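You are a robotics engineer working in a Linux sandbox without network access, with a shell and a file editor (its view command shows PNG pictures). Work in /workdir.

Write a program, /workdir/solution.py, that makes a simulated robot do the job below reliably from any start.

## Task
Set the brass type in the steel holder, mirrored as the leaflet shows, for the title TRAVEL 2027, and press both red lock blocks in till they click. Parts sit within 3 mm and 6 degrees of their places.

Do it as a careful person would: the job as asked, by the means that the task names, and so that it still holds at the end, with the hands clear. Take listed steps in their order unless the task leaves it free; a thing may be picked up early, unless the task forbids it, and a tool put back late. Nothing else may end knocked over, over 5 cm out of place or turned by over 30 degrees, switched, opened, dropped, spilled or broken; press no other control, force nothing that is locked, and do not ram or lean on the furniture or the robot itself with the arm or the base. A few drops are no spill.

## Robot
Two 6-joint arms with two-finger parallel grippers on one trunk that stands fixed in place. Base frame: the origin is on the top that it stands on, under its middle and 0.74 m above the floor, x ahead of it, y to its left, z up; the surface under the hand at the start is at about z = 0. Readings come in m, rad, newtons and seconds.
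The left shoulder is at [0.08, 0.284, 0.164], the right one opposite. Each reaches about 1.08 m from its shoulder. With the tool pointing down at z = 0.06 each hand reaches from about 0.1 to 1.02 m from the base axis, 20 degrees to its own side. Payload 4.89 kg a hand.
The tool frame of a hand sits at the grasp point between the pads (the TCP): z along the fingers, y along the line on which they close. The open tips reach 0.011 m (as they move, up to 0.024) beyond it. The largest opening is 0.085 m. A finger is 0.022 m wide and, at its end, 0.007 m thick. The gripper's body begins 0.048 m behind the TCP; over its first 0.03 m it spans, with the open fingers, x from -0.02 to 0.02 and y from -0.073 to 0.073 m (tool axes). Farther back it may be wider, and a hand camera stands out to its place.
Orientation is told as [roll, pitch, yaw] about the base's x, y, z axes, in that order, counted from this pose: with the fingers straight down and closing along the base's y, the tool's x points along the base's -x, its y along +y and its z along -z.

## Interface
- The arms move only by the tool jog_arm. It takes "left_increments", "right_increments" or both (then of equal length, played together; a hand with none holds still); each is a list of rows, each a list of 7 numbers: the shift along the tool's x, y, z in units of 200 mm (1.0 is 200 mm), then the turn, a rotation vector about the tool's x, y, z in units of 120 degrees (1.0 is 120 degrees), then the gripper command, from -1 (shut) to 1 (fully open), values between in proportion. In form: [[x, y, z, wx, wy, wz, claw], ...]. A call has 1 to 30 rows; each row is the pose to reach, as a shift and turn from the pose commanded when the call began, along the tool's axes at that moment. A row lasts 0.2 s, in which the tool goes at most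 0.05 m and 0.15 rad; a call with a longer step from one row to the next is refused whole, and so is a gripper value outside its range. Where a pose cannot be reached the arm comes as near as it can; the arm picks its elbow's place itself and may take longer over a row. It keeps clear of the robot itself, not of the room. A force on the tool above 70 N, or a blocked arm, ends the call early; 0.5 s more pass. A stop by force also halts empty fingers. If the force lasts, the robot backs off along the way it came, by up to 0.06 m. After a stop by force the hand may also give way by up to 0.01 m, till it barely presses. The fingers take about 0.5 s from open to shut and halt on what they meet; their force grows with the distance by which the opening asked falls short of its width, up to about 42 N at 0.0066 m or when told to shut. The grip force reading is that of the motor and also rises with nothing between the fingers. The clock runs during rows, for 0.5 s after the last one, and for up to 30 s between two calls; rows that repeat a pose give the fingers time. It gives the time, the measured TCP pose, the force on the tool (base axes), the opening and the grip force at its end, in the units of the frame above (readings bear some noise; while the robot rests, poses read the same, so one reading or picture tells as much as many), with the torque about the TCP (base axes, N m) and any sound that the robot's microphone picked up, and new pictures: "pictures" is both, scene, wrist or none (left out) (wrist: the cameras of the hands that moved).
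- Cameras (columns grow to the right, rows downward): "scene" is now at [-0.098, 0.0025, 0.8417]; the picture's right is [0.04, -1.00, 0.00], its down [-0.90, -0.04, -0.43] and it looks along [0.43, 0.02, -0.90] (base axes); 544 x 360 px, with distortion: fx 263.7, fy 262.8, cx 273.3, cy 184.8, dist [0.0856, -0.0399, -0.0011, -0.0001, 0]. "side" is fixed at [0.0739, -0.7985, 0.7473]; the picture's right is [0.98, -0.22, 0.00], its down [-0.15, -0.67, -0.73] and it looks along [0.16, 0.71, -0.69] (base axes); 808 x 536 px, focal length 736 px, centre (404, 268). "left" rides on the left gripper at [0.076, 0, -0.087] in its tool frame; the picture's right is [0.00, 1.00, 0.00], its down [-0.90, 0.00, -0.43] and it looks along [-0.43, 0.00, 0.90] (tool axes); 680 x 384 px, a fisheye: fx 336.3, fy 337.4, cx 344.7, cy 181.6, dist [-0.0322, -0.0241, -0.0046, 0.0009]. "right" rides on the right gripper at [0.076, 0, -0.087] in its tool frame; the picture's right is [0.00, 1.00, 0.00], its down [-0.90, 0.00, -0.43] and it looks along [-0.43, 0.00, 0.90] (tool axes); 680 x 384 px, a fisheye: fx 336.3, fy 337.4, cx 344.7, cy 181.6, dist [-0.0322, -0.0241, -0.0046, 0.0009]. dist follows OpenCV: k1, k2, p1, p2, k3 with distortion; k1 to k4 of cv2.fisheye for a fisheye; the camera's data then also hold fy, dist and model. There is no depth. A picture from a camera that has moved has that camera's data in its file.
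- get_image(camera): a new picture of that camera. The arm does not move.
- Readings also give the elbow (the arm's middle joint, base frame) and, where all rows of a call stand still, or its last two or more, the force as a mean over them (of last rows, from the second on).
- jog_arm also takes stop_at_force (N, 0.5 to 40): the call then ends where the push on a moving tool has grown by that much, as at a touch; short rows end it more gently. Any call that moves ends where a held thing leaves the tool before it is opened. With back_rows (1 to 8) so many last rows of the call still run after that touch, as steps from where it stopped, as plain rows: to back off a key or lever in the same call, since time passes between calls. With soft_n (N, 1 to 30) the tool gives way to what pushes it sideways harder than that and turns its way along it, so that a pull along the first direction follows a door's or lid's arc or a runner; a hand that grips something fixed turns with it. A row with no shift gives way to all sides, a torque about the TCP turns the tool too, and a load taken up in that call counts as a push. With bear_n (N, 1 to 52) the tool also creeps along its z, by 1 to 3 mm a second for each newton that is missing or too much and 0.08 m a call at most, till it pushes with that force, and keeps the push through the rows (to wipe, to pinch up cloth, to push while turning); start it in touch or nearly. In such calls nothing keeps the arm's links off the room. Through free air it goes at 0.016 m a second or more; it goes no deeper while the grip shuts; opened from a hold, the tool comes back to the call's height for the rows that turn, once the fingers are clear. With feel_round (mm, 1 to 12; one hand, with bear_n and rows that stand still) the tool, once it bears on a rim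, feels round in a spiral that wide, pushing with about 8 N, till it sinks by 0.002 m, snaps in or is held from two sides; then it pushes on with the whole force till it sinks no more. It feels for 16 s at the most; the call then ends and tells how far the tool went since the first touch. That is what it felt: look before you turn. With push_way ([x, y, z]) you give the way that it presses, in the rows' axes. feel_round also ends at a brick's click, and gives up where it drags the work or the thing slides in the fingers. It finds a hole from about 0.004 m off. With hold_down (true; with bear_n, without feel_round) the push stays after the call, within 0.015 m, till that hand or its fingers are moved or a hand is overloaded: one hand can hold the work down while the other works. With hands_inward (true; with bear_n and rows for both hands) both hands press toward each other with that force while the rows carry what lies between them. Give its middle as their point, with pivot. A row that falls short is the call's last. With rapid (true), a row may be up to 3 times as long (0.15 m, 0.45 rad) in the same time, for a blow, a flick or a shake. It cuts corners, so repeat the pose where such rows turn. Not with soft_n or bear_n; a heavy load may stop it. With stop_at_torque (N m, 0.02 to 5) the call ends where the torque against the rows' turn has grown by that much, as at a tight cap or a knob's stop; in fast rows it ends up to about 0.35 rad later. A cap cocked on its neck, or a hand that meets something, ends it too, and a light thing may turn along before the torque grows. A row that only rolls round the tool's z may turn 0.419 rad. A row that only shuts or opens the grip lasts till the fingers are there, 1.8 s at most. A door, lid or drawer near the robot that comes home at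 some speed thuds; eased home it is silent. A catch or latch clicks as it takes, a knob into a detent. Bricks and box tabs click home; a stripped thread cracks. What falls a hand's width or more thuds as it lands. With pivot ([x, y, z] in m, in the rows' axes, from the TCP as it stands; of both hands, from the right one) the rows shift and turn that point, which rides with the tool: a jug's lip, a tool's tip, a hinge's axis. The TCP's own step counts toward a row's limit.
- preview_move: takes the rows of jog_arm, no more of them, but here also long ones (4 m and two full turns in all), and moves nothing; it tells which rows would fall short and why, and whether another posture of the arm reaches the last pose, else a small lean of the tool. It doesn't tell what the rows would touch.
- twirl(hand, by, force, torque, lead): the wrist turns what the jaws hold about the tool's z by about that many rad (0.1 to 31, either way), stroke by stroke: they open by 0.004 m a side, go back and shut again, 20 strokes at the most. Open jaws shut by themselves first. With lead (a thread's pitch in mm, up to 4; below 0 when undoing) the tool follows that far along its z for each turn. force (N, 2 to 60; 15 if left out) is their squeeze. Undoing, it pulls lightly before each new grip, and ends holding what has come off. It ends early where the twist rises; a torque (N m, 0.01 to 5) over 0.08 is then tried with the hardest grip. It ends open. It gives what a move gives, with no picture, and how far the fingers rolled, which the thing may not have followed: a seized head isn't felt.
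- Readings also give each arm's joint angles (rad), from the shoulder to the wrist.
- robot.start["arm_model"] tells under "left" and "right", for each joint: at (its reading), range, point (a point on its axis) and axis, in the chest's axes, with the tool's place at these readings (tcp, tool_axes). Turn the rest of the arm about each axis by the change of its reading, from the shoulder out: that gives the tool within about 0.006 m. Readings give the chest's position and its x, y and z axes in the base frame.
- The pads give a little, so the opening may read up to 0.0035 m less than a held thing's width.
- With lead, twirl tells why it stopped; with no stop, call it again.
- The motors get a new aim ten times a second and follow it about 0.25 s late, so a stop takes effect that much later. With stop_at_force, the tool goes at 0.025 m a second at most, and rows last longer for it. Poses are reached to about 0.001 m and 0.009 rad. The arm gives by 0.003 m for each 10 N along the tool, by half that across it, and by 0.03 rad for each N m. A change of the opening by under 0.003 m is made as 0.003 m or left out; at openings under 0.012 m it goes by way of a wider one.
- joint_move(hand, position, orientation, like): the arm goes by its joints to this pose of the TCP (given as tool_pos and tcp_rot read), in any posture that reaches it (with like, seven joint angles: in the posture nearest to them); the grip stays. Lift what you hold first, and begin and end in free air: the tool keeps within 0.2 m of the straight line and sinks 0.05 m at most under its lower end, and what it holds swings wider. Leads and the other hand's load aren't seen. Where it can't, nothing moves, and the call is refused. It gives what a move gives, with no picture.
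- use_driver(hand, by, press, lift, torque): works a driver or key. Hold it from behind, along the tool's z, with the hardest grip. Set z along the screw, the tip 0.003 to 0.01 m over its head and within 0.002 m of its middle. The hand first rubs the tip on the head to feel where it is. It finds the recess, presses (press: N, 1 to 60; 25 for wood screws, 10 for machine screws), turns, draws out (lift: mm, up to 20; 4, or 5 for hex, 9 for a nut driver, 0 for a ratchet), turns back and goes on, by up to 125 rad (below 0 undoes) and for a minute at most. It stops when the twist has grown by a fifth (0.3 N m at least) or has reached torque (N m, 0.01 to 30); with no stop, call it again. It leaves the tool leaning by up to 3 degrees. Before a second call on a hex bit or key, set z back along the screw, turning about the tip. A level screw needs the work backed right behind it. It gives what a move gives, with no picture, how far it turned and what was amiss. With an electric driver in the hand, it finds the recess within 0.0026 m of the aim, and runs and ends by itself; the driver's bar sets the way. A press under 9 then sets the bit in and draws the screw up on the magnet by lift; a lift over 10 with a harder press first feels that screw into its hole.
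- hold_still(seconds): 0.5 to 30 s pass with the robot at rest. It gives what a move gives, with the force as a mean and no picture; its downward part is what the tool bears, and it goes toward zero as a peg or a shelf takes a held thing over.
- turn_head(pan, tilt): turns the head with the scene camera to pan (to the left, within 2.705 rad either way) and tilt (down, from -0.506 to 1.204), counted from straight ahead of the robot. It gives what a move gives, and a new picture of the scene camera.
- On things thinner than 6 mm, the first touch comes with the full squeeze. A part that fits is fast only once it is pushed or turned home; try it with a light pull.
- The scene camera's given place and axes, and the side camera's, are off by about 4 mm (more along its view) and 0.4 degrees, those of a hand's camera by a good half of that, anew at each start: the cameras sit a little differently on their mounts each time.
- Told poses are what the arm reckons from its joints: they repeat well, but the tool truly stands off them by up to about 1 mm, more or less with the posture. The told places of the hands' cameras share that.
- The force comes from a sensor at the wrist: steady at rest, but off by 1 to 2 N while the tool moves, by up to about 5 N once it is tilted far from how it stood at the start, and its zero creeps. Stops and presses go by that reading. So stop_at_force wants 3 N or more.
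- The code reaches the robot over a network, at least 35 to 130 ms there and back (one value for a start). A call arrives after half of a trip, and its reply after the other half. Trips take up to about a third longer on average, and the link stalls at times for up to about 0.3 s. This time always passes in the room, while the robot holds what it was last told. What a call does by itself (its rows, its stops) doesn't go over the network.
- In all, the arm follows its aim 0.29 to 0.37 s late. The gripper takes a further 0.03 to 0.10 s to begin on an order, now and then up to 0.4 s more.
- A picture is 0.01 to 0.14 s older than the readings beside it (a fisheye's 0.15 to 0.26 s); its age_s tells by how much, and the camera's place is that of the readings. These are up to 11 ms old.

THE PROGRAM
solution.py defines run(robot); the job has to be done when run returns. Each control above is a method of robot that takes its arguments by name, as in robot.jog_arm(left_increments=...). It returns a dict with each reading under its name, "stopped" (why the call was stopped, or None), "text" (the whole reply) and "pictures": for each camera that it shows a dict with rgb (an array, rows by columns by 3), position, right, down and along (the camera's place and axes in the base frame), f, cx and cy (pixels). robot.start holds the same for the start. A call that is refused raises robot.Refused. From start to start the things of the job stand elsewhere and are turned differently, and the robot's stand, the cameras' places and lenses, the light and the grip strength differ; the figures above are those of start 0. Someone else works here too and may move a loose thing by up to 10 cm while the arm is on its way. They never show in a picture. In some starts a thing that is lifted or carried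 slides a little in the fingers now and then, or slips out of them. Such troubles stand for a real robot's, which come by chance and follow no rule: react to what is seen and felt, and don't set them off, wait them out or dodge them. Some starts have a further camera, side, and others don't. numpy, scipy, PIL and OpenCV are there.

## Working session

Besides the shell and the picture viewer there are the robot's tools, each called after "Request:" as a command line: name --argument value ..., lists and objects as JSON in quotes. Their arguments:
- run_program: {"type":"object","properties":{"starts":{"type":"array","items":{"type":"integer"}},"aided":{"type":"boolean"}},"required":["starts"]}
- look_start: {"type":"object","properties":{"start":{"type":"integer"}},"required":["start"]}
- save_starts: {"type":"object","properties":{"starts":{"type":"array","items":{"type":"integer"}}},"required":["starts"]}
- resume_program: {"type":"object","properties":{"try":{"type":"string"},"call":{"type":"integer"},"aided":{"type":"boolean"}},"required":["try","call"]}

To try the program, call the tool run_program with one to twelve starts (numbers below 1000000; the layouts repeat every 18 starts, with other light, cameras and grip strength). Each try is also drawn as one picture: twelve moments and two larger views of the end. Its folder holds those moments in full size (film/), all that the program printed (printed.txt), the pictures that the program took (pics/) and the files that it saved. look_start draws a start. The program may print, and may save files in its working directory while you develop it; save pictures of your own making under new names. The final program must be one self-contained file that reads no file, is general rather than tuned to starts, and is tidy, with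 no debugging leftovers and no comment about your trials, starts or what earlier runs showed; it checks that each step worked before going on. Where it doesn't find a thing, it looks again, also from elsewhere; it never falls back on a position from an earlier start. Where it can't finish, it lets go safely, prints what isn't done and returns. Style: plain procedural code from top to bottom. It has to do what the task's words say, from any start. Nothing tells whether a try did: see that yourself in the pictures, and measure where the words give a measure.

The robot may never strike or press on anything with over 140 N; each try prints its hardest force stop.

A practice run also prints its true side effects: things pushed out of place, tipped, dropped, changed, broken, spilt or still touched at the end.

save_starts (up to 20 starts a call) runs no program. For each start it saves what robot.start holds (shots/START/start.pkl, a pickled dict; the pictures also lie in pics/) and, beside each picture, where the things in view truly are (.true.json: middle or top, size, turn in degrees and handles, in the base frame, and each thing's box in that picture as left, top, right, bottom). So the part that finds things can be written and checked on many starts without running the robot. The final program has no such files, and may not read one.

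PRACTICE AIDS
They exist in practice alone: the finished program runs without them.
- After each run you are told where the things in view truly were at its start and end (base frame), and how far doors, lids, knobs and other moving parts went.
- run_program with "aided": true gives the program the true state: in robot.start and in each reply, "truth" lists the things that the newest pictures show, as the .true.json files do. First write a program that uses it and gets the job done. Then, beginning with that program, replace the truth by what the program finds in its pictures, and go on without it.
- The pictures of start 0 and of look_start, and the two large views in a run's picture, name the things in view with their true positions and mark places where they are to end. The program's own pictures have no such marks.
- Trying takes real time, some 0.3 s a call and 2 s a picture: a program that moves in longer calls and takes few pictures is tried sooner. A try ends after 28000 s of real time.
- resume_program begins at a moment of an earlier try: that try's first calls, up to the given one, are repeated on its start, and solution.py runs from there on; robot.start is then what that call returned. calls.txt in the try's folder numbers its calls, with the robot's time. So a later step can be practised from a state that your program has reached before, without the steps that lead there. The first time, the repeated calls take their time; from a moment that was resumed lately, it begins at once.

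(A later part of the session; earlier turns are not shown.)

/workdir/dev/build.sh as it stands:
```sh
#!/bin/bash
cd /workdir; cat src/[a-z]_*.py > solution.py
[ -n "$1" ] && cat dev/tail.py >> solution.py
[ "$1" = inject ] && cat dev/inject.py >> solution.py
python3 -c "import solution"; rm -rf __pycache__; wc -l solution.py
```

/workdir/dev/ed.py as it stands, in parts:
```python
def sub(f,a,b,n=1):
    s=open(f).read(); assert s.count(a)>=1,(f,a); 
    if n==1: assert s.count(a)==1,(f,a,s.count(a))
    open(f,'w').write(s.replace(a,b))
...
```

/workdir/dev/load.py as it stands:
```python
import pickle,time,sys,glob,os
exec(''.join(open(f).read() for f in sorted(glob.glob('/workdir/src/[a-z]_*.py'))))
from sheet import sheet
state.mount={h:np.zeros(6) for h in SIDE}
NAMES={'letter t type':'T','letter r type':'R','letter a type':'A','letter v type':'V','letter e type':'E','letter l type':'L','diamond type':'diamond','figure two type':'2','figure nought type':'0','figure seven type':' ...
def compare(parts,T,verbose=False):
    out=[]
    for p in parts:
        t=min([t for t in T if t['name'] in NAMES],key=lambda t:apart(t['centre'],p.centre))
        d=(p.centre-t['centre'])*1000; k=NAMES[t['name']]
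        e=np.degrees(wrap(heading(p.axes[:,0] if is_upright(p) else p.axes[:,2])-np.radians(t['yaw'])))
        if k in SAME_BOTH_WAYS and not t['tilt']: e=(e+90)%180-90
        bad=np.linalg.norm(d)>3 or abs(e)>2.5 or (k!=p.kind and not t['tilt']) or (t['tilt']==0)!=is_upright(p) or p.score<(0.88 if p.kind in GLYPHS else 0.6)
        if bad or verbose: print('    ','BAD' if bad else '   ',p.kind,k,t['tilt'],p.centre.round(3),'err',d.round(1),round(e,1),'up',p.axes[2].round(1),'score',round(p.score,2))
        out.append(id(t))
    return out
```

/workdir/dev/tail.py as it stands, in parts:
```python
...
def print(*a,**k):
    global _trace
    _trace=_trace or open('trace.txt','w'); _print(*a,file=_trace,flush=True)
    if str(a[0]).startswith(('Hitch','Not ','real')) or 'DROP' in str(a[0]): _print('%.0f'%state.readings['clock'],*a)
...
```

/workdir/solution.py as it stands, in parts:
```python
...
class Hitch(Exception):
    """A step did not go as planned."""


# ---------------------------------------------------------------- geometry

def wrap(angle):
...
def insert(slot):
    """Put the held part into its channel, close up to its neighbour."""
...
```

```bash
cd /workdir && sed -n 331,640p src/d_task.py
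```

```text
    """Note a setback with the part, and leave it to the other hand if that may do better."""
    state.setbacks.append(part.centre)
    if suits(other_hand(), part.centre) or setbacks(part) > 3:
        part.offered = True
        change_hands()


def move_aside(part):
    """Take a part in the best way that can be reached and put it where there is room all round.

    Close by its own base an arm has to lean outward. Poor grasps are tried only after setbacks."""
    def drawbacks(yaw, lean, shift, rise):
        pose = grasp_pose(part, yaw, lean, shift, rise)
        if bite(part, pose, lean) < 3.7 * MM or not within_reach(state.hand, wrist_of(pose)):
            return np.inf
        skew = 0 if by_knob(part, lean) else np.arccos(min(1, abs(about_z(yaw)[:, 1] @ part.axes).max()))
        return (4 * crowding(part, pose) + 25 * skew + 10 * abs(lean) + (0.6 + 3 * skew) * abs(shift) / MM
                + 0.5 * (abs(rise) + max(0, 0.02 - hand_room(pose))) / MM)
    level_axis = part.axes[:, abs(part.axes[2]).argmin()]
    grasps = [(drawbacks(yaw, lean, shift, rise), yaw, lean, shift, rise)
              for yaw in heading(level_axis) + np.arange(0, 360, 10) * DEG
              for lean in np.array([0, 12, -12, 24, -24, 36, 44, 52]) * DEG
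              for shift in np.array([0, 4, -4, 8, -8]) * MM
              for rise in np.array([0, 7, -4, -8] if slant(part) > 15 * DEG else [0]) * MM]
    limit, spare = 18 * 1.6 ** setbacks(part), max(7 - 2 * setbacks(part), 3) * MM
    for cost, yaw, lean, shift, rise in sorted(grasps):
        if cost < limit and can_reach(grasp_pose(part, yaw, lean, shift, rise), spare):
            pick(part, yaw, lean, shift, rise)
            axes = levelled(part).axes
            front = axes[:, 2] if abs(axes[2, 2]) < 0.5 else axes[:, 0]
            turns = [direction + half for half in (0, np.pi) for direction in open_directions()]
            return set_down([yaw + turn - heading(front) for turn in turns] + turns, lean)
    hand_over(part)


def turn_up(part):
    """Bring a lying, tilted or unread part one step nearer to standing face up."""
    if is_set_down(part) and slant(part) < DEG and not is_upright(part):
        face_down = part.axes[2, 2] < -0.5
        yaws = heading(part.axes[:, 0]) + np.array([0, np.pi]) if face_down else [heading(part.axes[:, 2])]
        for yaw in yaws:
            grasp = grasp_pose(part, yaw, 50 * DEG)
            if np.cos(yaw - open_directions()[0]) > 0.6 and crowding(part, grasp) < 8 and can_reach(grasp):
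                pick(part, yaw, 50 * DEG)
                return set_down(open_directions() + np.pi, -30 * DEG)
    move_aside(part)


# ---------------------------------------------------------------- setting the holder

DROP_GAP = 4 * MM


def pose_for(slot, holder):
    """The tool pose that puts the held part into the channel, a small gap short of its slot."""
    pose = tool_pose([0, 0, 0], holder[2] - heading(carried(tool_pose([0, 0, 0], 0)).axes[:, 0]))
    return shifted(pose, on_holder(holder, slot.centre - [DROP_GAP, 0, 0]) - carried(pose).centre)


def take_for(part, slot):
    """Pick the part up so that it can go straight into the slot; False if there is no such way."""
    ways = [part] + [nudged(part, [0, 0, 0, np.pi])] * (part.kind in SAME_BOTH_WAYS)
    short_of_slot = nudged(part_in(slot, holder_now()), np.r_[-DROP_GAP * about_z(holder_now()[2])[:, 0], 0])
    plans = []
    for way, half in [(way, half) for way in ways for half in (0, np.pi)]:
        yaw, shift = heading(way.axes[:, 0]) + half, -PAD_SHIFT * np.cos(half)
        take, put = grasp_pose(way, yaw, 0, shift), grasp_pose(short_of_slot, holder_now()[2] + half, 0, shift)
        room = min(hand_room(take), hand_room(put), 0.04)
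        twist = max(abs(wrap(pose[3] - middle_yaw(pose))) for pose in (take, put))
        if crowding(way, take) < 2 and twist < 2.97:
            plans.append((twist - 100 * room, way, yaw, shift, take, put))
    for _, way, yaw, shift, take, put in sorted(plans, key=lambda plan: plan[0]):
        if can_reach(take) and can_reach(put):
            part.axes = way.axes
            pick(part, yaw, 0, shift)
            return True
    return False


def look_at_slot(slot):
    """Hold the part over its slot, check its seat in the fingers and measure the holder."""
    for located in (False, True):
        above = pose_for(slot, holder_now())
        above[2] = CARRY_Z
        view = look_from(above)
        if not shows_in_place(view, carried(aim())):
            raise Hitch(f"the {slot.kind} has shifted in the fingers")
        holder = holder_in(view, carried(aim()))
        if holder is not None or located:
            return holder_now() if holder is None else holder
        locate_holder([view])


def lower_into_channel(floor):
    """Lower the tool to about this height; what lands on the rim feels for the channel."""
    touch(shifted(aim(), UP * (floor - 1.5 * MM - aim()[2])))
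    for _ in range(2):
        if floor + 5 * MM < aim()[2] < floor + 14 * MM:
            jog([aim()], bear_n=8, feel_round=3)
    if aim()[2] > floor + 5 * MM:
        raise Hitch("it did not go into the channel")


def slide_up(goal, along, forces):
    """Slide the held part along the row until it meets its neighbour, which is at about the goal."""
    for force in forces:
        left = (goal - aim())[:3] @ along
        if left > 0.8 * MM:
            touch(shifted(aim(), along * (left + 2 * MM)), force, 1.5 * MM)
    if (goal - aim())[:3] @ along > 3 * MM:
        raise Hitch("something is in the way in the channel")


def insert(slot):
    """Put the held part into its channel, close up to its neighbour."""
    holder = look_at_slot(slot)
    along = about_z(holder[2])[:, 0]
    seat = pose_for(slot, holder)
    seat[3] = aim()[3] + wrap(seat[3] - aim()[3])
    move([shifted(seat, UP * 27 * MM)])
    state.sounds.clear()
    if slot.kind == "lock":
        # The lock has a millimetre to spare on each side, so it feels for the row above the rim.
        short = touch(shifted(seat, UP * 13 * MM))
        if short > 5 * MM:
            raise Hitch("something is in the way over the channel")
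        if short > 0.5 * MM:
            jog([shifted(aim(), UP * 2 * MM)])
        slide_up(shifted(seat, along * (DROP_GAP + MM)), along, [4])
        jog([shifted(aim(), -along * 0.9 * MM)])
        lower_into_channel(seat[2])
    else:
        lower_into_channel(seat[2])
        jog([shifted(aim(), UP * 0.8 * MM)])
        slide_up(shifted(seat, along * DROP_GAP), along, [4, 9])
    let_go()
    if slot.kind == "lock":
        press_lock(slot)
    else:
        check_seat(slot, holder)
    state.placed.append(slot)


def check_seat(slot, holder):
    """Rise from a type that was let go, and see that it stands in its place."""
    view = move([np.r_[aim()[:2], CARRY_Z - 10 * MM, aim()[3:]]], picture=True)
    if holder_in(view, part_in(slot, holder)) is None:
        locate_holder([view])
        holder = holder_now()
    if not shows_in_place(view, part_in(slot, holder)):
        raise Hitch("it does not sit in its place")


def clicked():
    return any("snap" in sound or "click" in sound for sound in state.sounds)


def press_lock(slot):
    """Press the lock's knob with the shut fingers, harder and harder until it clicks."""
    knob = part_in(slot, holder_now()).centre + UP * (LOCK_SIZE[2] / 2 + FINGER_TIP)
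    poses = [tool_pose(knob - about_z(holder_now()[2])[:, 0] * 2 * MM, holder_now()[2] + half) for half in (0, np.pi)]
    home = min(poses, key=lambda pose: abs(wrap(pose[3] - aim()[3])) + 10 * (hand_room(pose) < 0.01))
    state.setbacks.append(knob)
    rise_to(home[2] + 14 * MM)
    set_fingers(0)
    move(route(shifted(home, UP * 14 * MM)))
    touch(shifted(aim(), -UP * 18 * MM), step=2 * MM)
    if not -2 * MM < aim()[2] - home[2] < 8 * MM:
        raise Hitch("it does not sit in the channel")
    for force in (15, 30, 42, 52):
        if not clicked():
            jog([aim()] * 6, bear_n=force)
    if not clicked():
        raise Hitch("it did not click")


def get_clear():
    """Get clear of everything, with an empty hand; an arm that is hemmed in rises on a slant."""
    if aim()[2] > 0.25:
        unpark()
    if not state.held and state.opening[state.hand] == 0:
        let_go(10 * MM)
    try:
        rise_to(CARRY_Z)
    except Hitch:
        move([shifted(raised(aim(), CARRY_Z - aim()[2]), inward(aim()) * 15 * MM)])
    if state.held:
        lean = aim()[4:] @ about_z(aim()[3])[:2, 1]
        set_down([direction + half for half in (0, np.pi) for direction in open_directions()], lean)


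def is_on_holder(part):
    x, y, _ = in_holder(holder_now(), part.centre)
    return abs(x) < 88 * MM and abs(y) < 57 * MM and part.centre[2] > 20 * MM


def sits_in(part, slot):
    """Whether a part is in this slot already. A lock stands a little proud until it is pressed."""
    wanted = part_in(slot, holder_now())
    if part.kind != slot.kind or apart(part.centre, wanted.centre) > 2.5 * MM:
        return False
    if slot.kind == "lock":
        return part.centre[2] < wanted.centre[2] + 6.5 * MM and part.axes[2, 2] > 0.96 and setbacks(part) < 2
    turn = heading((part.axes @ wanted.axes.T)[:, 0])
    return (part.centre[2] < wanted.centre[2] + 3.5 * MM
            and (abs(np.sin(turn)) if slot.kind in SAME_BOTH_WAYS else abs(turn)) < 5 * DEG)


def next_step(slot):
    """Do the next thing that brings a part into this slot."""
    def effort(part):
        return (not is_set_down(part), not suits(state.hand, part.centre), not part.sure, -part.score)
    parts = [part for part in state.loose if setbacks(part) < 7]
    in_the_way = [part for part in parts if is_on_holder(part)]
    ready = [part for part in parts if part.kind == slot.kind and is_upright(part)]
    lying = [part for part in parts if part.kind == ("lock" if slot.kind == "lock" else "brass")]
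    part = min(in_the_way or ready or lying, key=effort, default=None)
    if state.hand not in state.holder or part is None and state.surveyed != state.hand:
        survey()
    elif part is None or suits(other_hand(), part.centre) and not suits(state.hand, part.centre) and not part.offered:
        change_hands()
    elif not part.sure:
        examine(part)
    elif sits_in(part, slot):
        if slot.kind == "lock":
            press_lock(slot)
        forget(part)
        state.placed.append(slot)
    elif part.kind == "brass" or not is_upright(part):
        turn_up(part)
    elif part.kind == slot.kind and take_for(part, slot):
        insert(slot)
    elif is_set_down(part) and not part.offered:
        hand_over(part)
    else:
        move_aside(part)


def fill(slot):
    """Take steps until the slot is filled; after a hitch, look round the place where it happened."""
    count, hitches, scene = len(state.placed), 0, None
    state.surveys, state.failed_grasps, state.setbacks = 0, [], []
    for _ in range(80):
        if len(state.placed) > count or hitches > 12 or state.surveys > 10:
            break
        try:
            get_clear()
            if scene is not None:
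                state.opening[state.hand] = FULLY_OPEN
                take_stock(views_around(scene, WIDE_STANCES))
            scene = None
            next_step(slot)
        except Hitch as hitch:
            print(f"Hitch with the {slot.kind}: {hitch}.")
            hitches += 1
            scene = aim()[:3] if aim()[2] < 0.25 and scene is None else None
            state.surveyed = None
    return len(state.placed) > count


def proof_read():
    """Look over the holder once more, and tell of any part that does not show in its place."""
    state.opening[state.hand] = FULLY_OPEN
    views = views_around(holder_now(), WIDE_STANCES)
    for part in placed_parts():
        if not any(shows_in_place(view, part) for view in views_of(views, part.centre)):
            print(f"Not sure: the {part.kind} does not show in its place.")


def release():
    """Get the hand empty and clear; a part for which there is no spot is put down where the hand is."""
    try:
        get_clear()
    except Hitch:
        if state.held:
            touch(shifted(aim(), -UP * aim()[2]))
            let_go()
        rise_to(CARRY_Z)


def attempt(action):
    for _ in range(3):
        try:
            return action()
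        except Hitch as hitch:
            print(f"Hitch: {hitch}.")


def run(robot):
    begin(robot)
    state.hand = "left"
    attempt(park)
    state.hand = "right"
    attempt(unpark)
    for slot in slots():
        if not fill(slot):
            break
    attempt(release)
    if state.placed:
        attempt(proof_read)
    attempt(park)
    for slot in slots()[len(state.placed):]:
        print(f"Not done: the {slot.kind} is not set.")
```

Request:
run_program --starts '[43,44]' --aided true

```text
start 43: the program ran to its end; ended at 755 s after 487 calls; force stops 0; side effects: none; picture: runs/030_start43/film.png
truly, at the start (base frame, m): steel type holder middle [0.197, 0.015, 0.015], turned -102.0 degrees; letter t type middle [0.221, 0.214, 0.02], turned -90.0 degrees; letter r type middle [0.174, -0.324, 0.012], turned 15.0 degrees; letter a type middle [0.121, 0.248, 0.012], turned -19.0 degrees; letter v type middle [0.221, -0.174, 0.02], turned -90.0 degrees; letter e type middle [0.256, 0.369, 0.012], turned 17.0 degrees; letter l type middle [0.159, -0.226, 0.02], turned -90.0 degrees; diamond type middle [0.221, -0.226, 0.02], turned -90.0 degrees; figure two type middle [0.159, 0.214, 0.02], turned -90.0 degrees; figure nought type middle [0.216, 0.36, 0.012], turned 132.0 degrees; figure two type middle [0.221, -0.122, 0.02], turned -90.0 degrees; figure seven type middle [0.241, -0.325, 0.012], turned 12.0 degrees; diamond type middle [0.257, 0.242, 0.012], turned 177.0 degrees; red lock block middle [0.148, 0.365, 0.013], turned 126.0 degrees; red lock block middle [0.159, -0.278, 0.021], turned -90.0 degrees; type leaflet middle [0.431, 0.021, 0.133], turned -100.0 degrees
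truly, at the end (base frame, m): steel type holder middle [0.197, 0.015, 0.015], turned -102.0 degrees; letter t type middle [0.183, -0.04, 0.03], turned -102.0 degrees; letter r type middle [0.186, -0.022, 0.03], turned -102.0 degrees; letter a type middle [0.19, -0.004, 0.03], turned -102.0 degrees; letter v type middle [0.194, 0.013, 0.03], turned -102.0 degrees; letter e type middle [0.197, 0.031, 0.03], turned -102.0 degrees; letter l type middle [0.201, 0.048, 0.03], turned -102.0 degrees; diamond type middle [0.14, -0.031, 0.03], turned -102.0 degrees; figure two type middle [0.151, 0.022, 0.03], turned -102.0 degrees; figure nought type middle [0.147, 0.005, 0.03], turned 78.0 degrees; figure two type middle [0.143, -0.013, 0.03], turned -102.0 degrees; figure seven type middle [0.154, 0.04, 0.03], turned -102.0 degrees; diamond type middle [0.158, 0.058, 0.03], turned 78.0 degrees; red lock block middle [0.163, 0.079, 0.031], turned -102.0 degrees; red lock block middle [0.206, 0.069, 0.031], turned -102.0 degrees
755 real 758.9450817108154

start 44: the program ran to its end; ended at 1233 s after 563 calls; force stops 0; side effects: none; picture: runs/030_start44/film.png
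truly, at the start (base frame, m): steel type holder middle [0.164, 0.0, 0.015], turned 175.0 degrees; letter t type middle [0.221, 0.214, 0.02], turned -90.0 degrees; letter r type middle [0.177, -0.328, 0.012], turned 23.0 degrees; letter a type middle [0.159, 0.266, 0.02], turned -90.0 degrees; letter v type middle [0.121, -0.248, 0.012], turned 178.0 degrees; letter e type middle [0.221, 0.318, 0.02], turned -90.0 degrees; letter l type middle [0.159, -0.226, 0.02], turned -90.0 degrees; diamond type middle [0.221, -0.226, 0.02], turned -90.0 degrees; figure two type middle [0.159, 0.214, 0.02], turned -90.0 degrees; figure nought type middle [0.175, 0.371, 0.012], turned -152.0 degrees; figure two type middle [0.221, -0.122, 0.02], turned -90.0 degrees; figure seven type middle [0.159, -0.174, 0.02], turned -90.0 degrees; diamond type middle [0.121, 0.139, 0.012], turned -91.0 degrees; red lock block middle [0.222, 0.361, 0.013], turned 167.0 degrees; red lock block middle [0.127, -0.32, 0.013], turned 108.0 degrees; type leaflet middle [0.42, 0.055, 0.133], turned -107.0 degrees
truly, at the end (base frame, m): steel type holder middle [0.164, 0.0, 0.015], turned 175.0 degrees; letter t type middle [0.108, 0.008, 0.03], turned 175.0 degrees; letter r type middle [0.125, 0.006, 0.03], turned 175.0 degrees; letter a type middle [0.143, 0.005, 0.03], turned 175.0 degrees; letter v type middle [0.161, 0.003, 0.03], turned 175.0 degrees; letter e type middle [0.179, 0.002, 0.03], turned 175.0 degrees; letter l type middle [0.197, 0.0, 0.03], turned 175.0 degrees; diamond type middle [0.111, 0.052, 0.03], turned -5.0 degrees; figure two type middle [0.129, 0.05, 0.03], turned 175.0 degrees; figure nought type middle [0.147, 0.049, 0.03], turned -5.0 degrees; figure two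 type middle [0.165, 0.047, 0.03], turned 175.0 degrees; figure seven type middle [0.183, 0.045, 0.03], turned 175.0 degrees; diamond type middle [0.201, 0.044, 0.03], turned -5.0 degrees; red lock block middle [0.222, 0.042, 0.031], turned -6.0 degrees; red lock block middle [0.219, -0.002, 0.031], turned -5.0 degrees
416 Hitch with the L: a part slipped out of the fingers.
477 Hitch with the L: the brass is not where it was seen.
601 Hitch with the L: the L has shifted in the fingers.
1233 real 1323.973382949829
```

View /workdir/runs/030_start44/film.png

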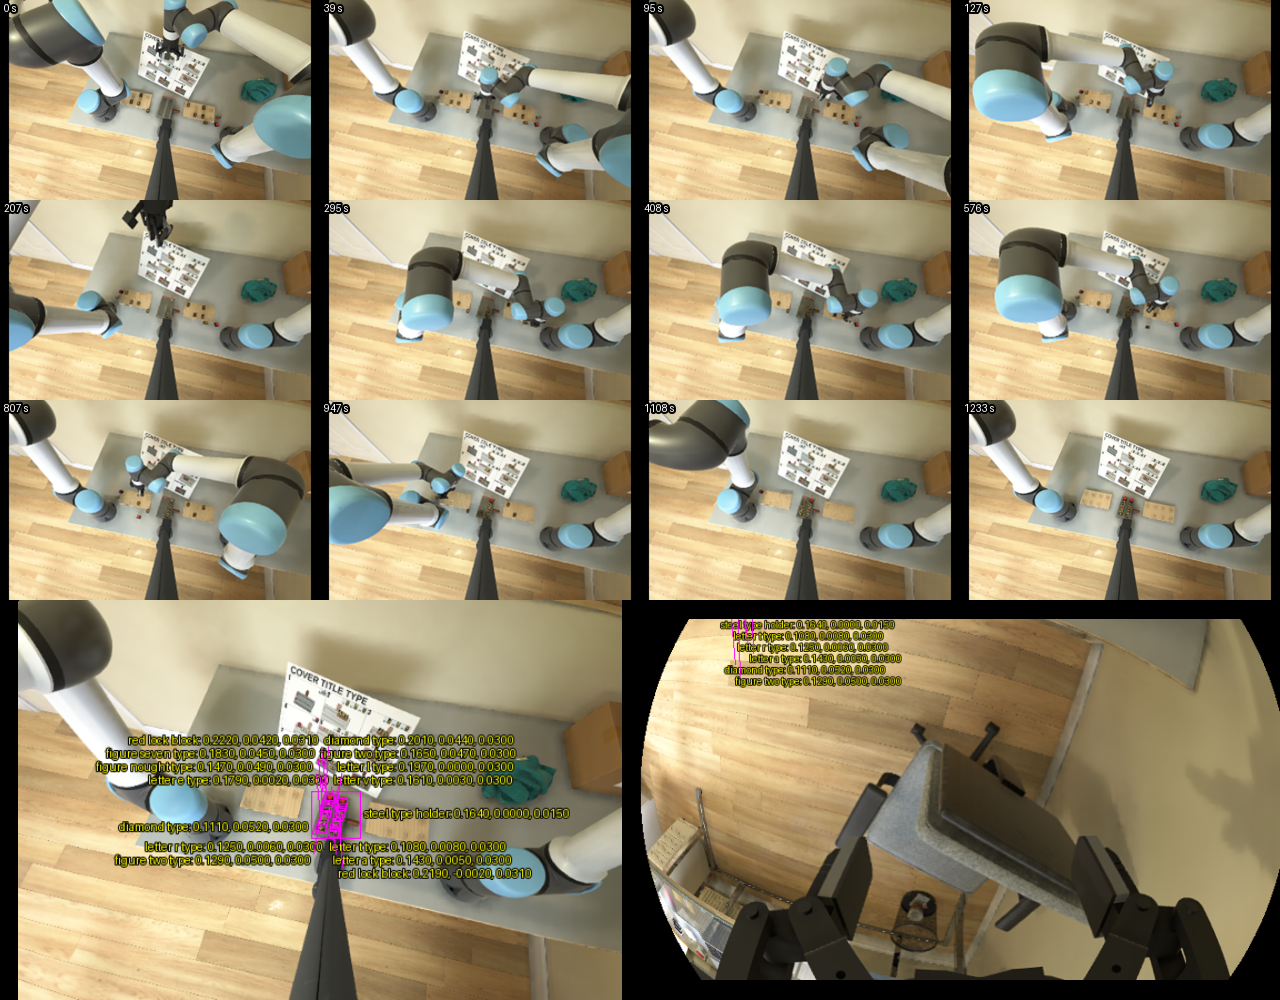

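```bash
cd /workdir && awk '$1>400 && $1<800 || /^Hitch/' runs/030_start44/trace.txt | cut -c1-260 | grep -v "fit_holder" | head -70
```

```text
 403.5 l pick(L[ 158.3 -224.6   19.5] y-89.7 up[0. 0. 1.] s0.97, -1.5657, 0, -0.0030)
 407.1 l   refit(view, L[ 158.3 -224.6   19.5] y-89.7 up[0. 0. 1.] s0.97) -> L[ 158.2 -224.8   19.5] y-89.5 up[0. 0. 1.] s0.97
 410.3 l   touch([ 158.1 -221.8   45. ]) -> 0.0000
 412.8 l insert(slot:L)
 416.4     jog {'pictures': 'wrist'} [202.9   1.2  96.5] w 0.0 stopped in row 16 (left hand): the held thing left the tool; the commanded pose is now the measured one []
Hitch with the L: a part slipped out of the fingers.
 431.0   stock 4 views [brass[213.6   0.5  33.7] y174.4 up[-0.   0.5  0.9] s0.98?] gone []
 431.0 l examine(brass[213.6   0.5  33.7] y174.4 up[-0.   0.5  0.9] s0.98?)
 469.4   stock 4 views [brass[212.9   0.6  34.4] y173.2 up[0.  0.5 0.9] s0.95?] gone []
 469.4 l turn_up(brass[212.9   0.6  34.4] y173.2 up[0.  0.5 0.9] s0.95)
 469.4 l move_aside(brass[212.9   0.6  34.4] y173.2 up[0.  0.5 0.9] s0.95)
 469.4 l pick(brass[212.9   0.6  34.4] y173.2 up[0.  0.5 0.9] s0.95, 4.5941, 0.0000, 0.0000, 0.0000)
 477.4 l   refit(view, brass[212.9   0.6  34.4] y173.2 up[0.  0.5 0.9] s0.95) -> None
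Hitch with the L: the brass is not where it was seen.
 492.8   stock 4 views [brass[213.1   0.4  34.3] y173.9 up[-0.   0.5  0.9] s0.98?] gone []
 492.8 l examine(brass[213.1   0.4  34.3] y173.9 up[-0.   0.5  0.9] s0.98?)
 530.9   stock 4 views [brass[212.7   0.4  34.4] y173.0 up[0.  0.5 0.9] s0.97?] gone []
 530.9 l turn_up(brass[212.7   0.4  34.4] y173.0 up[0.  0.5 0.9] s0.97)
 530.9 l move_aside(brass[212.7   0.4  34.4] y173.0 up[0.  0.5 0.9] s0.97)
 530.9 l pick(brass[212.7   0.4  34.4] y173.0 up[0.  0.5 0.9] s0.97, 4.5902, 0.6283, 0.0000, 0.0000)
 539.2 l   refit(view, brass[212.7   0.4  34.4] y173.0 up[0.  0.5 0.9] s0.97) -> brass[212.2   0.   34.3] y175.8 up[0.  0.5 0.9] s0.55
 542.5 l   touch([211.1 -14.1  55.3]) -> 0.0022
 546.0 l set_down([1.6492, 1.9983, 1.3001, 2.3473, 4.7908, 5.1399, 4.4417, 5.4889, 0.0873, 0.4363, -0.2618, 0.7854, 3.2289, 3.5779, 2.8798, 3.9270], 0.6283)
 558.6 l   touch([  68.9 -130.7   32.5]) -> 0.0083
 561.4 l examine(brass[  70.  -145.6   11.5] y4.9 up[ 0. -0.  1.] s0.00?)
 583.0   stock 4 views [L[  69.2 -136.8   11.5] y4.4 up[0. 0. 1.] s0.98] gone []
 583.0 l pick(L[  69.2 -136.8   11.5] y4.4 up[0. 0. 1.] s0.98, 3.2183, 0, 0.0030)
 587.7 l   refit(view, L[  69.2 -136.8   11.5] y4.4 up[0. 0. 1.] s0.98) -> L[  68.7 -136.6   11.5] y3.6 up[0. 0. 1.] s0.93
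 591.1 l   touch([  65.7 -136.8   37. ]) -> 0.0000
 593.9 l insert(slot:L)
 601.0 l   refit(view, L[200.7   0.6  71. ] y175.1 up[0. 0. 1.] s0.00) -> L[198.    0.3  71. ] y174.8 up[0. 0. 1.] s0.96
Hitch with the L: the L has shifted in the fingers.
 601.0 l set_down([0.0873, 0.4363, -0.2618, 0.7854, 3.2289, 3.5779, 2.8798, 3.9270], 0.0040)
 607.0 l   touch([  73.3 -144.7   28.7]) -> 0.0119
 626.2   stock 4 views 0 views gone []
 626.2 l examine(L[  70.  -145.    11.5] y-175.2 up[-0. -0.  1.] s0.00?)
 673.2   stock 4 views [L[  70.2 -144.6   11.5] y-175.0 up[0. 0. 1.] s0.98] gone []
 673.2 l pick(L[  70.2 -144.6   11.5] y-175.0 up[0. 0. 1.] s0.98, 0.0865, 0, 0.0030)
 678.8 l   refit(view, L[  70.2 -144.6   11.5] y-175.0 up[0. 0. 1.] s0.98) -> L[  70.  -145.2   11.5] y-175.1 up[0. 0. 1.] s0.99
 682.2 l   touch([  72.9 -144.9   37. ]) -> 0.0000
 684.9 l insert(slot:L)
 688.0 l   refit(view, L[201.    0.7  70.9] y174.9 up[ 0. -0.  1.] s0.00) -> L[201.7   0.3  70.9] y174.8 up[ 0. -0.  1.] s0.97
 691.1 l   touch([203.5   0.4  53.4]) -> 0.0110
 709.0     jog {'bear_n': 8, 'feel_round': 3} [203.2   1.2  55.1] w 0.0252 None []
 710.9 l   touch([197.6   1.7  55.9], 4, 0.0015) -> 0.0055
 712.4 l   touch([197.6   1.7  55.9], 9, 0.0015) -> 0.0000
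 715.2 l   refit(view, L[196.2   1.3  29.5] y174.7 up[0. 0. 1.] s0.00) -> L[197.5   0.8  29.5] y175.9 up[0. 0. 1.] s0.99
 716.5 l change_hands()
 742.0 r examine(lock[ 124.1 -320.     8.6] y107.9 up[0. 0. 1.] s0.82?)
 749.3   stock 4 views [lock[ 127.1 -319.8   13. ] y107.8 up[-0. -0.  1.] s0.73?] gone []
 749.3 r move_aside(lock[ 127.1 -319.8   13. ] y107.8 up[-0. -0.  1.] s0.73)
 749.3 r pick(lock[ 127.1 -319.8   13. ] y107.8 up[-0. -0.  1.] s0.73, 0.6606, 0.6283, 0.0000, 0.0000)
 756.8 r   refit(view, lock[ 127.1 -319.8   13. ] y107.8 up[-0. -0.  1.] s0.73) -> lock[ 127. -320.   13.] y106.7 up[-0. -0.  1.] s0.77
 760.0 r   touch([ 148.7 -303.8   38.9]) -> 0.0000
 761.9 r   touch([ 135.9 -313.3   38.9]) -> 0.0000
 762.8 r   touch([ 135.9 -313.3   38.9]) -> 0.0000
 765.5 r set_down([-1.3090, -1.6581, -0.9599, -2.0071, 1.8326, 1.4835, 2.1817, 1.1345, -0.0873, -0.4363, 0.2618, -0.7854, 3.0543, 2.7053, 3.4034, 2.3562], 0.6283)
 775.4 r   touch([ 73.  178.9  30.6]) -> 0.0081
 778.6 r examine(lock[ 69.3 190.2  13. ] y-4.9 up[-0. -0.  1.] s0.00?)
 799.4   stock 4 views [lock[ 69.2 190.5  13. ] y-3.4 up[0. 0. 1.] s0.76?] gone []
 799.4 r pick(lock[ 69.2 190.5  13. ] y176.6 up[0. 0. 1.] s0.76, 6.2235, 0, 0.0030)
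```

```bash
cd /workdir && ls; ls dev | head -100; ls *.png dev/*.png 2>/dev/null | grep -i leaf
```

```text
dev
pics
runs
shots
solution.py
src
start0
summ.py
base.txt
base0.py
base1.py
base2.py
blockset.pkl
build.sh
cam.py
crops.pkl
drops.py
ed.py
evalset.py
inject.py
jg.py
load.py
mech1.py
mkset.py
mounts.pkl
new.txt
q0.npy
reach1.py
sheet.py
show.py
src_v1
src_v2
src_v3
src_v4
src_v5
t1.py
t10.py
t11.py
t12.py
t13.py
t14.py
t15.py
t16.py
t2.py
t20.py
t21.py
t22.py
t23.py
t24.py
t25.py
t26.py
t27.py
t28.py
t29.py
t3.py
t30.py
t31.py
t32.py
t33.py
t34.py
t35.py
t36.py
t37.py
t38.py
t39.py
t4.py
t40.py
t41.py
t42.py
t43.py
t44.py
t5.py
t6.py
t7.py
t8.py
t9.py
tail.py
vis1.py
x1.py
x2.py
x3.py
x4.py
```

```bash
cd /workdir && ls pics | head; ls shots | head -30; ls shots/0 shots/0/pics 2>/dev/null; ls start0/pics; cat summ.py | head -20; cat dev/t10.py
```

```text
m0.png
m1.png
m2.png
side.png
v1.png
v2.png
v3.png
0
1
10
11
12
13
14
15
16
17
2
3
4
5
6
7
8
9
shots/0:
pics
start.pkl

shots/0/pics:
000_left.json
000_left.png
000_left.true.json
000_right.json
000_right.png
000_right.true.json
000_scene.json
000_scene.png
000_scene.true.json
000_side.json
000_side.png
000_side.true.json
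000_left.json
000_left.png
000_right.json
000_right.png
000_scene.json
000_scene.png
000_side.json
000_side.png
import pickle,json,glob,numpy as np,cv2
ims=[]
for s in range(18):
    d=pickle.load(open(f'shots/{s}/start.pkl','rb'))
    T={}
    L=[]
    for f in glob.glob(f'shots/{s}/pics/*.true.json'):
        for t in json.load(open(f))['things']:
            T[(t['name'],tuple(t['centre']))]=t
    print('---',s,d['left_tool_pos'],d['left_tcp_rot'],d['right_tool_pos'],d['right_tcp_rot'],d.get('head pan, tilt'),d.get('chest position'),list(d['pictures']), d['pictures']['scene']['position'])
    for k in sorted(T):
        t=T[k]; print('   ',t['name'][:16].ljust(16),t['centre'],t.get('yaw'),t.get('tilt'),t.get('size') if 'type' not in t['name'][-4:] else '')
    ims.append(d['pictures']['scene']['rgb'])
print(set(i.shape for i in ims))
for k in range(3):
    cv2.imwrite(f'pics/m{k}.png',np.vstack([np.hstack(ims[k*6+r*3:k*6+r*3+3]) for r in range(2)])[...,::-1])
from load import *
import sys
def loadviews(run):
    L=pickle.load(open(f'/workdir/runs/{run}/views.pkl','rb'))
    return L
def mk(e):
    p=dict(e['pic']); p['rgb']=cv2.imdecode(p['rgb'],1)
    state.mount[e['hand']]=e['mount']
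    return make_view(p,e['hand'],e['opening'])
if __name__=='__main__':
  for run in sys.argv[1:]:
    L=loadviews(run); n=0
    for i,e in enumerate(L):
        if e['held'] is not None and e['truth']:
            state.held=e['held']; c=carried(e['pose'])
            T=e['truth']; T=T['things'] if isinstance(T,dict) else T
            ts=[t for t in T if t['name'] in NAMES]
            if not ts: continue
            t=min(ts,key=lambda t:np.linalg.norm(t['centre']-c.centre))
            v=mk(e); s=refit(v,c)
            A=attitude(e['pose'])
            print(run,i,e['hand'][0],round(e['clock'],1),c.kind,'truth-exp(tool)',((t['centre']-c.centre)@A*1000).round(1),'seen-exp(tool)',None if s is None else ((s.centre-c.centre)@A*1000).round(1),t['tilt'],'held',(e['held'].part.centre*1000).round(1), 'mount',(e['mount']*1000).round(1))
            n+=1
            if n>12: break
```

View /workdir/start0/pics/000_right.png

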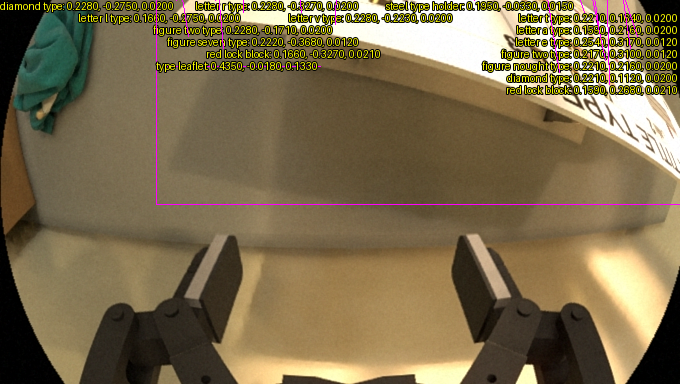

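```bash
cd /workdir && ls runs | head -8; ls runs/001*/ runs/001*/pics | head -60; ls -la pics; ls /tmp/*.png 2>/dev/null | head -50
```

```text
002_start0
003_start0
004_start0
005_start0
006_start3
007_start3
008_start3
009_start1
total 17176
drwxr-xr-x 2 agent agent    4096 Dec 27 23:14 .
drwxr-xr-x 8 agent agent    4096 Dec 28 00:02 ..
-rw-r--r-- 1 agent agent 1830866 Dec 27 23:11 m0.png
-rw-r--r-- 1 agent agent 1819805 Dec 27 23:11 m1.png
-rw-r--r-- 1 agent agent 1838850 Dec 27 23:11 m2.png
-rw-r--r-- 1 agent agent 3031111 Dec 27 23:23 side.png
-rw-r--r-- 1 agent agent 4120584 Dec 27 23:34 v1.png
-rw-r--r-- 1 agent agent 2207845 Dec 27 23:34 v2.png
-rw-r--r-- 1 agent agent 2713953 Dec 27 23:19 v3.png
/tmp/a.png
/tmp/b.pngls: cannot access 'runs/001*/': No such file or directory
ls: cannot access 'runs/001*/pics': No such file or directory
```

```bash
cd /workdir && for r in 002 003 004 005; do echo $r; ls runs/${r}_start0 runs/${r}_start0/pics | tr '\n' ' '; echo; done; python3 -c "
import cv2
for f in ['v1','v2','v3']: print(cv2.imread('pics/'+f+'.png').shape)"
```

```text
002
runs/002_start0: calls.txt film film.png leaf0.pkl pics printed.txt solution.py  runs/002_start0/pics: 000_left.json 000_left.png 000_right.json 000_right.png 000_scene.json 000_scene.png 000_side.json 000_side.png 005_right.json 005_right.png 
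003
runs/003_start0: a0.pkl a1.pkl a2.pkl a3.pkl calls.txt film film.png leaf0.pkl leaf1.pkl leaf2.pkl leaf3.pkl leaf4.pkl leaf5.pkl leaf6.pkl pics printed.txt solution.py  runs/003_start0/pics: 000_left.json 000_left.png 000_right.json 000_right.png 000_scene.json 000_scene.png 000_side.json 000_side.png 005_right.json 005_right.png 007_right.json 007_right.png 009_right.json 009_right.png 011_right.json 011_right.png 014_right.json 014_right.png 016_right.json 016_right.png 018_right.json 018_right.png 020_right.json 020_right.png 023_right.json 023_right.png 025_right.json 025_right.png 027_right.json 027_right.png 
004
runs/004_start0: calls.txt film film.png g0.pkl g1.pkl g2.pkl g3.pkl g4.pkl g5.pkl g6.pkl h00.pkl h01.pkl h02.pkl h03.pkl h04.pkl h05.pkl h06.pkl h07.pkl h08.pkl h09.pkl h10.pkl h11.pkl h12.pkl h13.pkl h14.pkl h15.pkl h16.pkl h17.pkl pics printed.txt solution.py  runs/004_start0/pics: 000_left.json 000_left.png 000_right.json 000_right.png 000_scene.json 000_scene.png 000_side.json 000_side.png 006_right.json 006_right.png 008_right.json 008_right.png 010_right.json 010_right.png 013_right.json 013_right.png 015_right.json 015_right.png 017_right.json 017_right.png 020_right.json 020_right.png 022_right.json 022_right.png 024_right.json 024_right.png 026_right.json 026_right.png 029_right.json 029_right.png 031_right.json 031_right.png 033_right.json 033_right.png 036_right.json 036_right.png 038_right.json 038_right.png 041_right.json 041_right.png 043_right.json 043_right.png 045_right.json 045_right.png 049_right.json 049_right.png 051_right.json 051_right.png 053_right.json 053_right.png 056_right.json 056_right.png 058_right.json 058_right.png 060_right.json 060_right.png 063_right.json 063_right.png 
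005
runs/005_start0: calls.txt film film.png pics printed.txt solution.py  runs/005_start0/pics: 000_left.json 000_left.png 000_right.json 000_right.png 000_scene.json 000_scene.png 000_side.json 000_side.png 
(1800, 1680, 3)
(900, 1920, 3)
(1095, 1938, 3)
```

View /workdir/pics/v3.png

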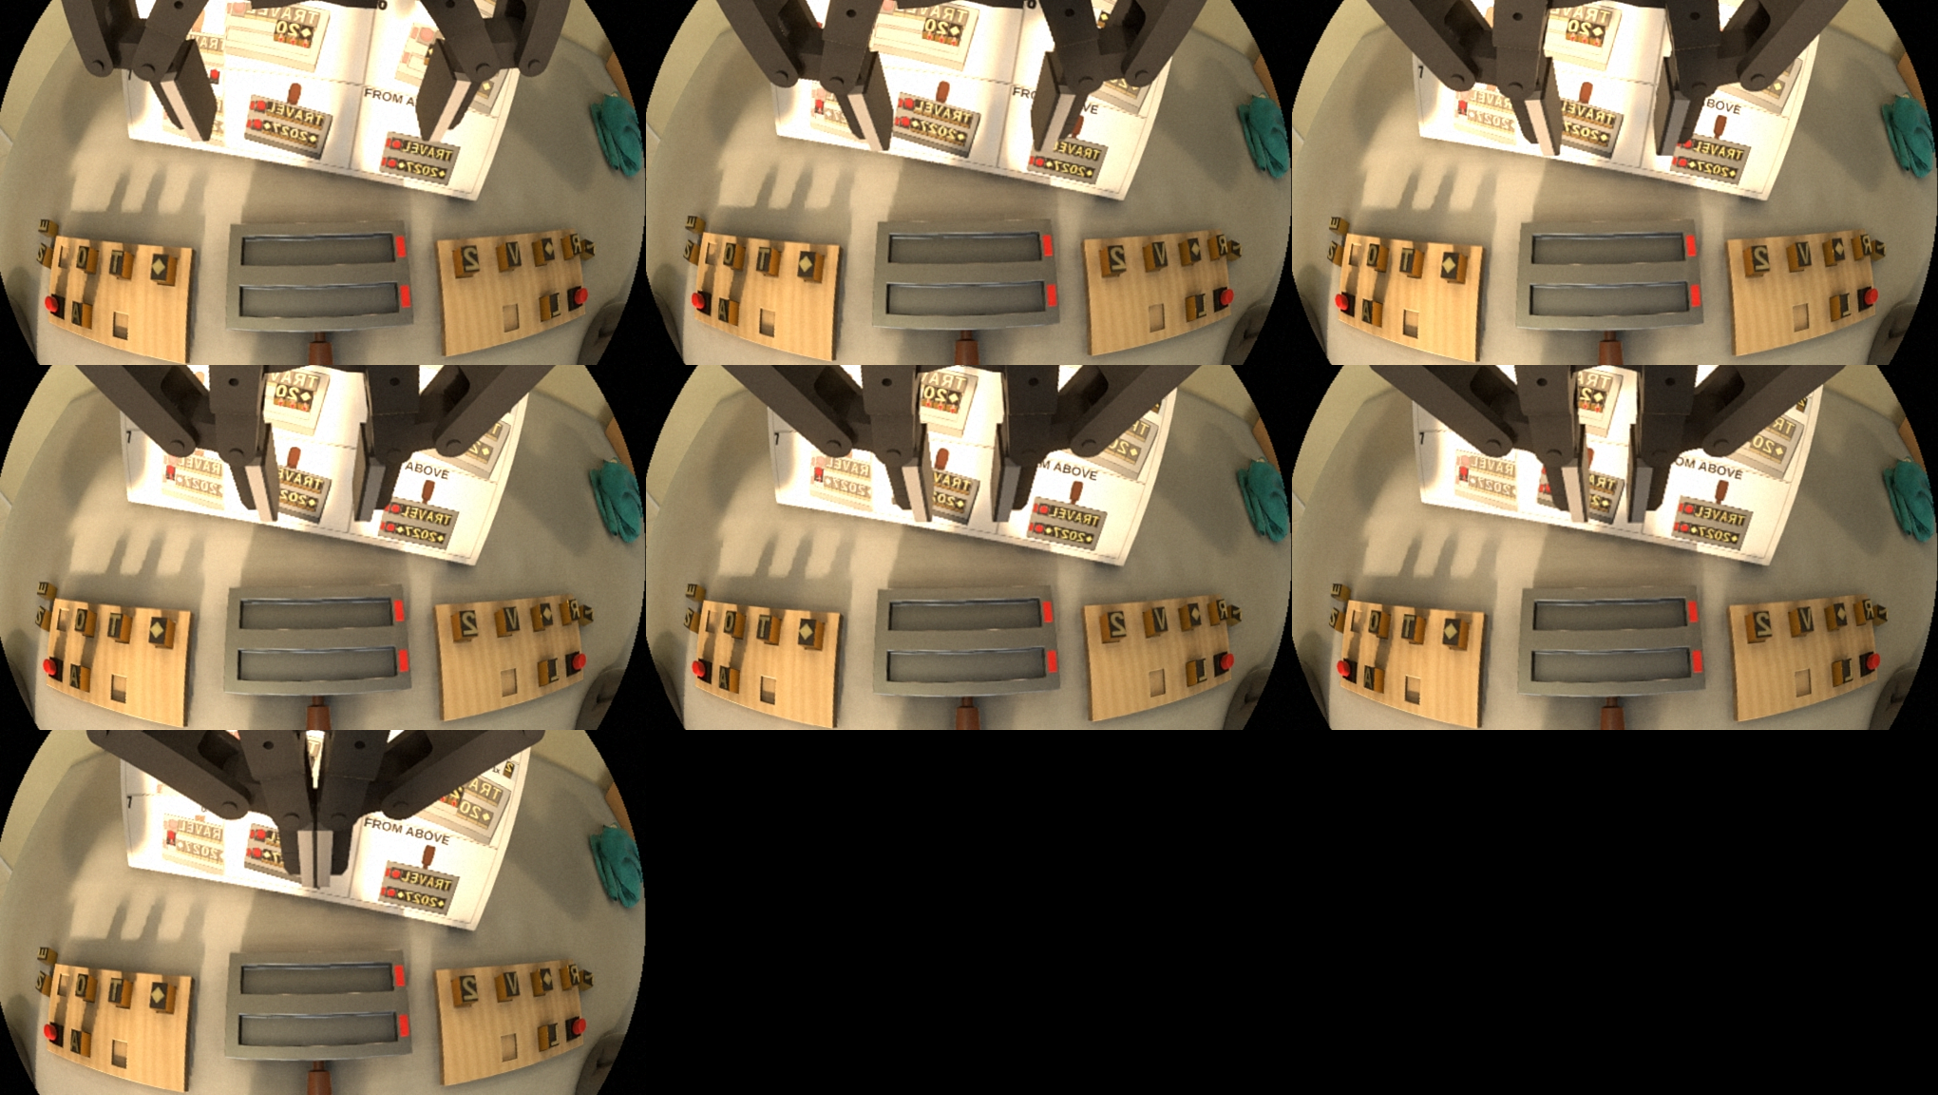

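```bash
cd /workdir && python3 -c "
import cv2,numpy as np
ims=[cv2.imread(f'runs/003_start0/pics/{n:03d}_right.png')[::-1,::-1] for n in (5,7,9,11,14,16)]
cv2.imwrite('/tmp/a.png',np.vstack([np.hstack(ims[i:i+2]) for i in (0,2,4)]))"
```

```text
(no output)
```

View /tmp/a.png

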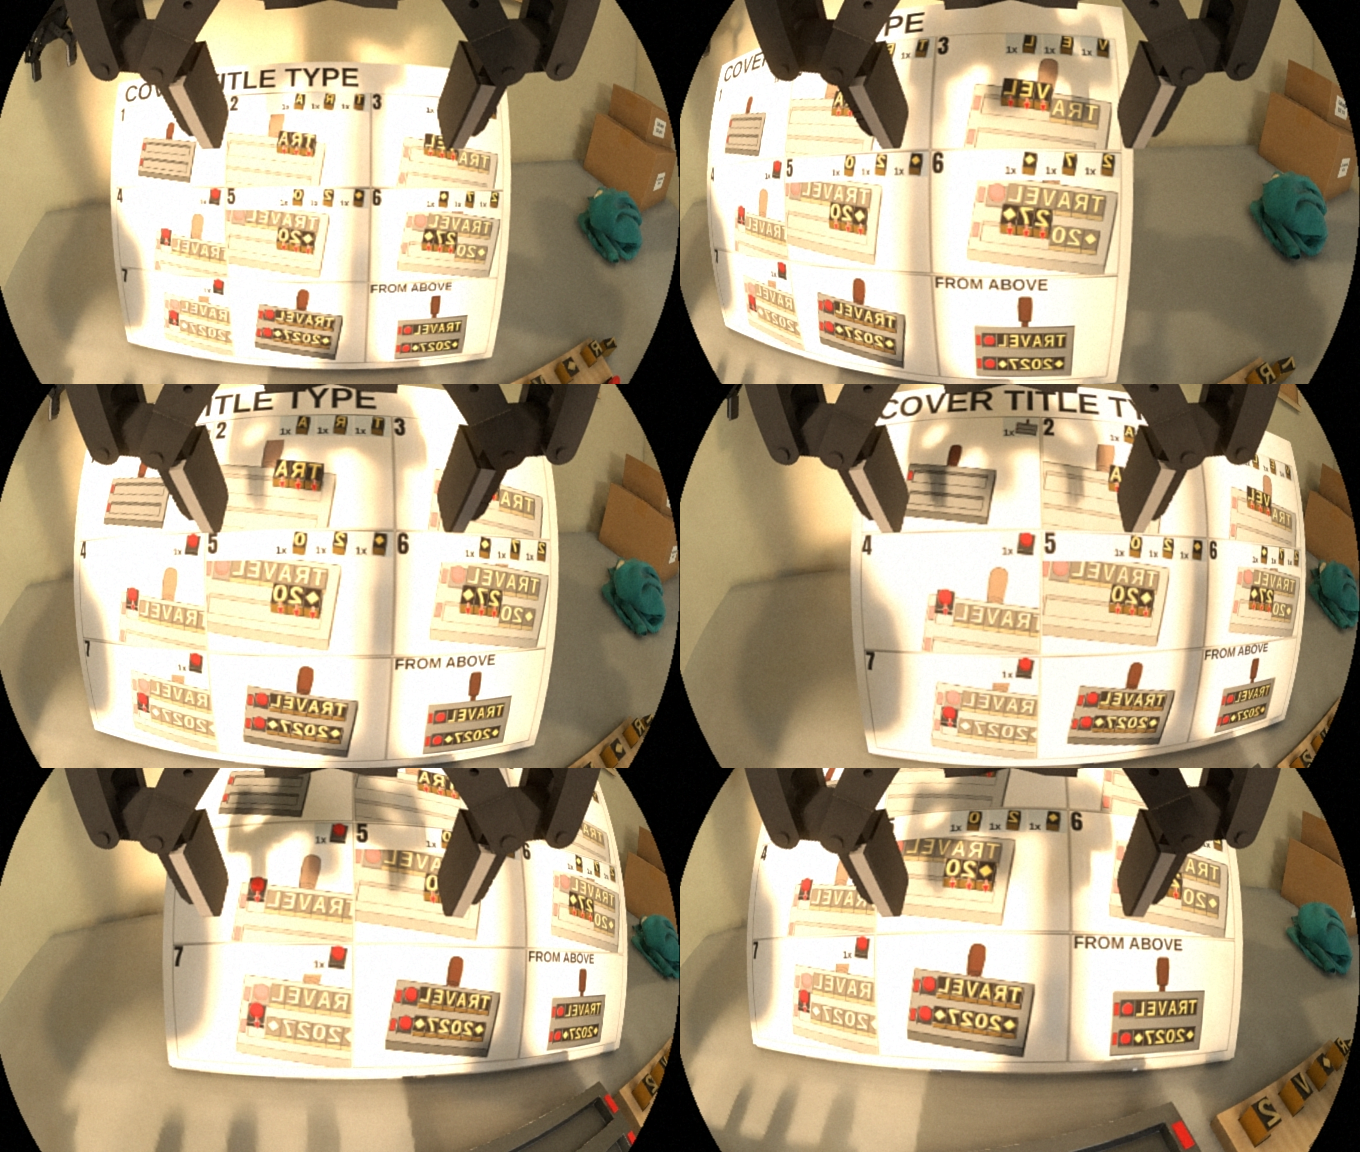

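```bash
cd /workdir && cp -r src dev/src_v6 && cat dev/ed.py && python3 - <<'E'
import sys; sys.path.insert(0,'dev')
from ed import *
sub(A,'''    """A step did not go as planned."""
''','''    """A step did not go as planned."""


TROUBLES = (Hitch, ValueError)    # a fit that has nothing to work on ends in a ValueError
''')
sub(D,'''        except Hitch as hitch:
            print(f"Hitch with the''','''        except TROUBLES as hitch:
            print(f"Hitch with the''')
sub(D,'''        except Hitch as hitch:
            print(f"Hitch: {hitch}.")''','''        except TROUBLES as hitch:
            print(f"Hitch: {hitch}.")''')
E
dev/build.sh dev; grep -n "TROUBLES" solution.py
```

```text
def sub(f,a,b,n=1):
    s=open(f).read(); assert s.count(a)>=1,(f,a); 
    if n==1: assert s.count(a)==1,(f,a,s.count(a))
    open(f,'w').write(s.replace(a,b))
A,B,C,D=['/workdir/src/'+n for n in ('a_head.py','b_vision.py','c_motion.py','d_task.py')]
1573 solution.py
60:TROUBLES = (Hitch, ValueError)    # a fit that has nothing to work on ends in a ValueError
1463:        except TROUBLES as hitch:
1495:        except TROUBLES as hitch:
```

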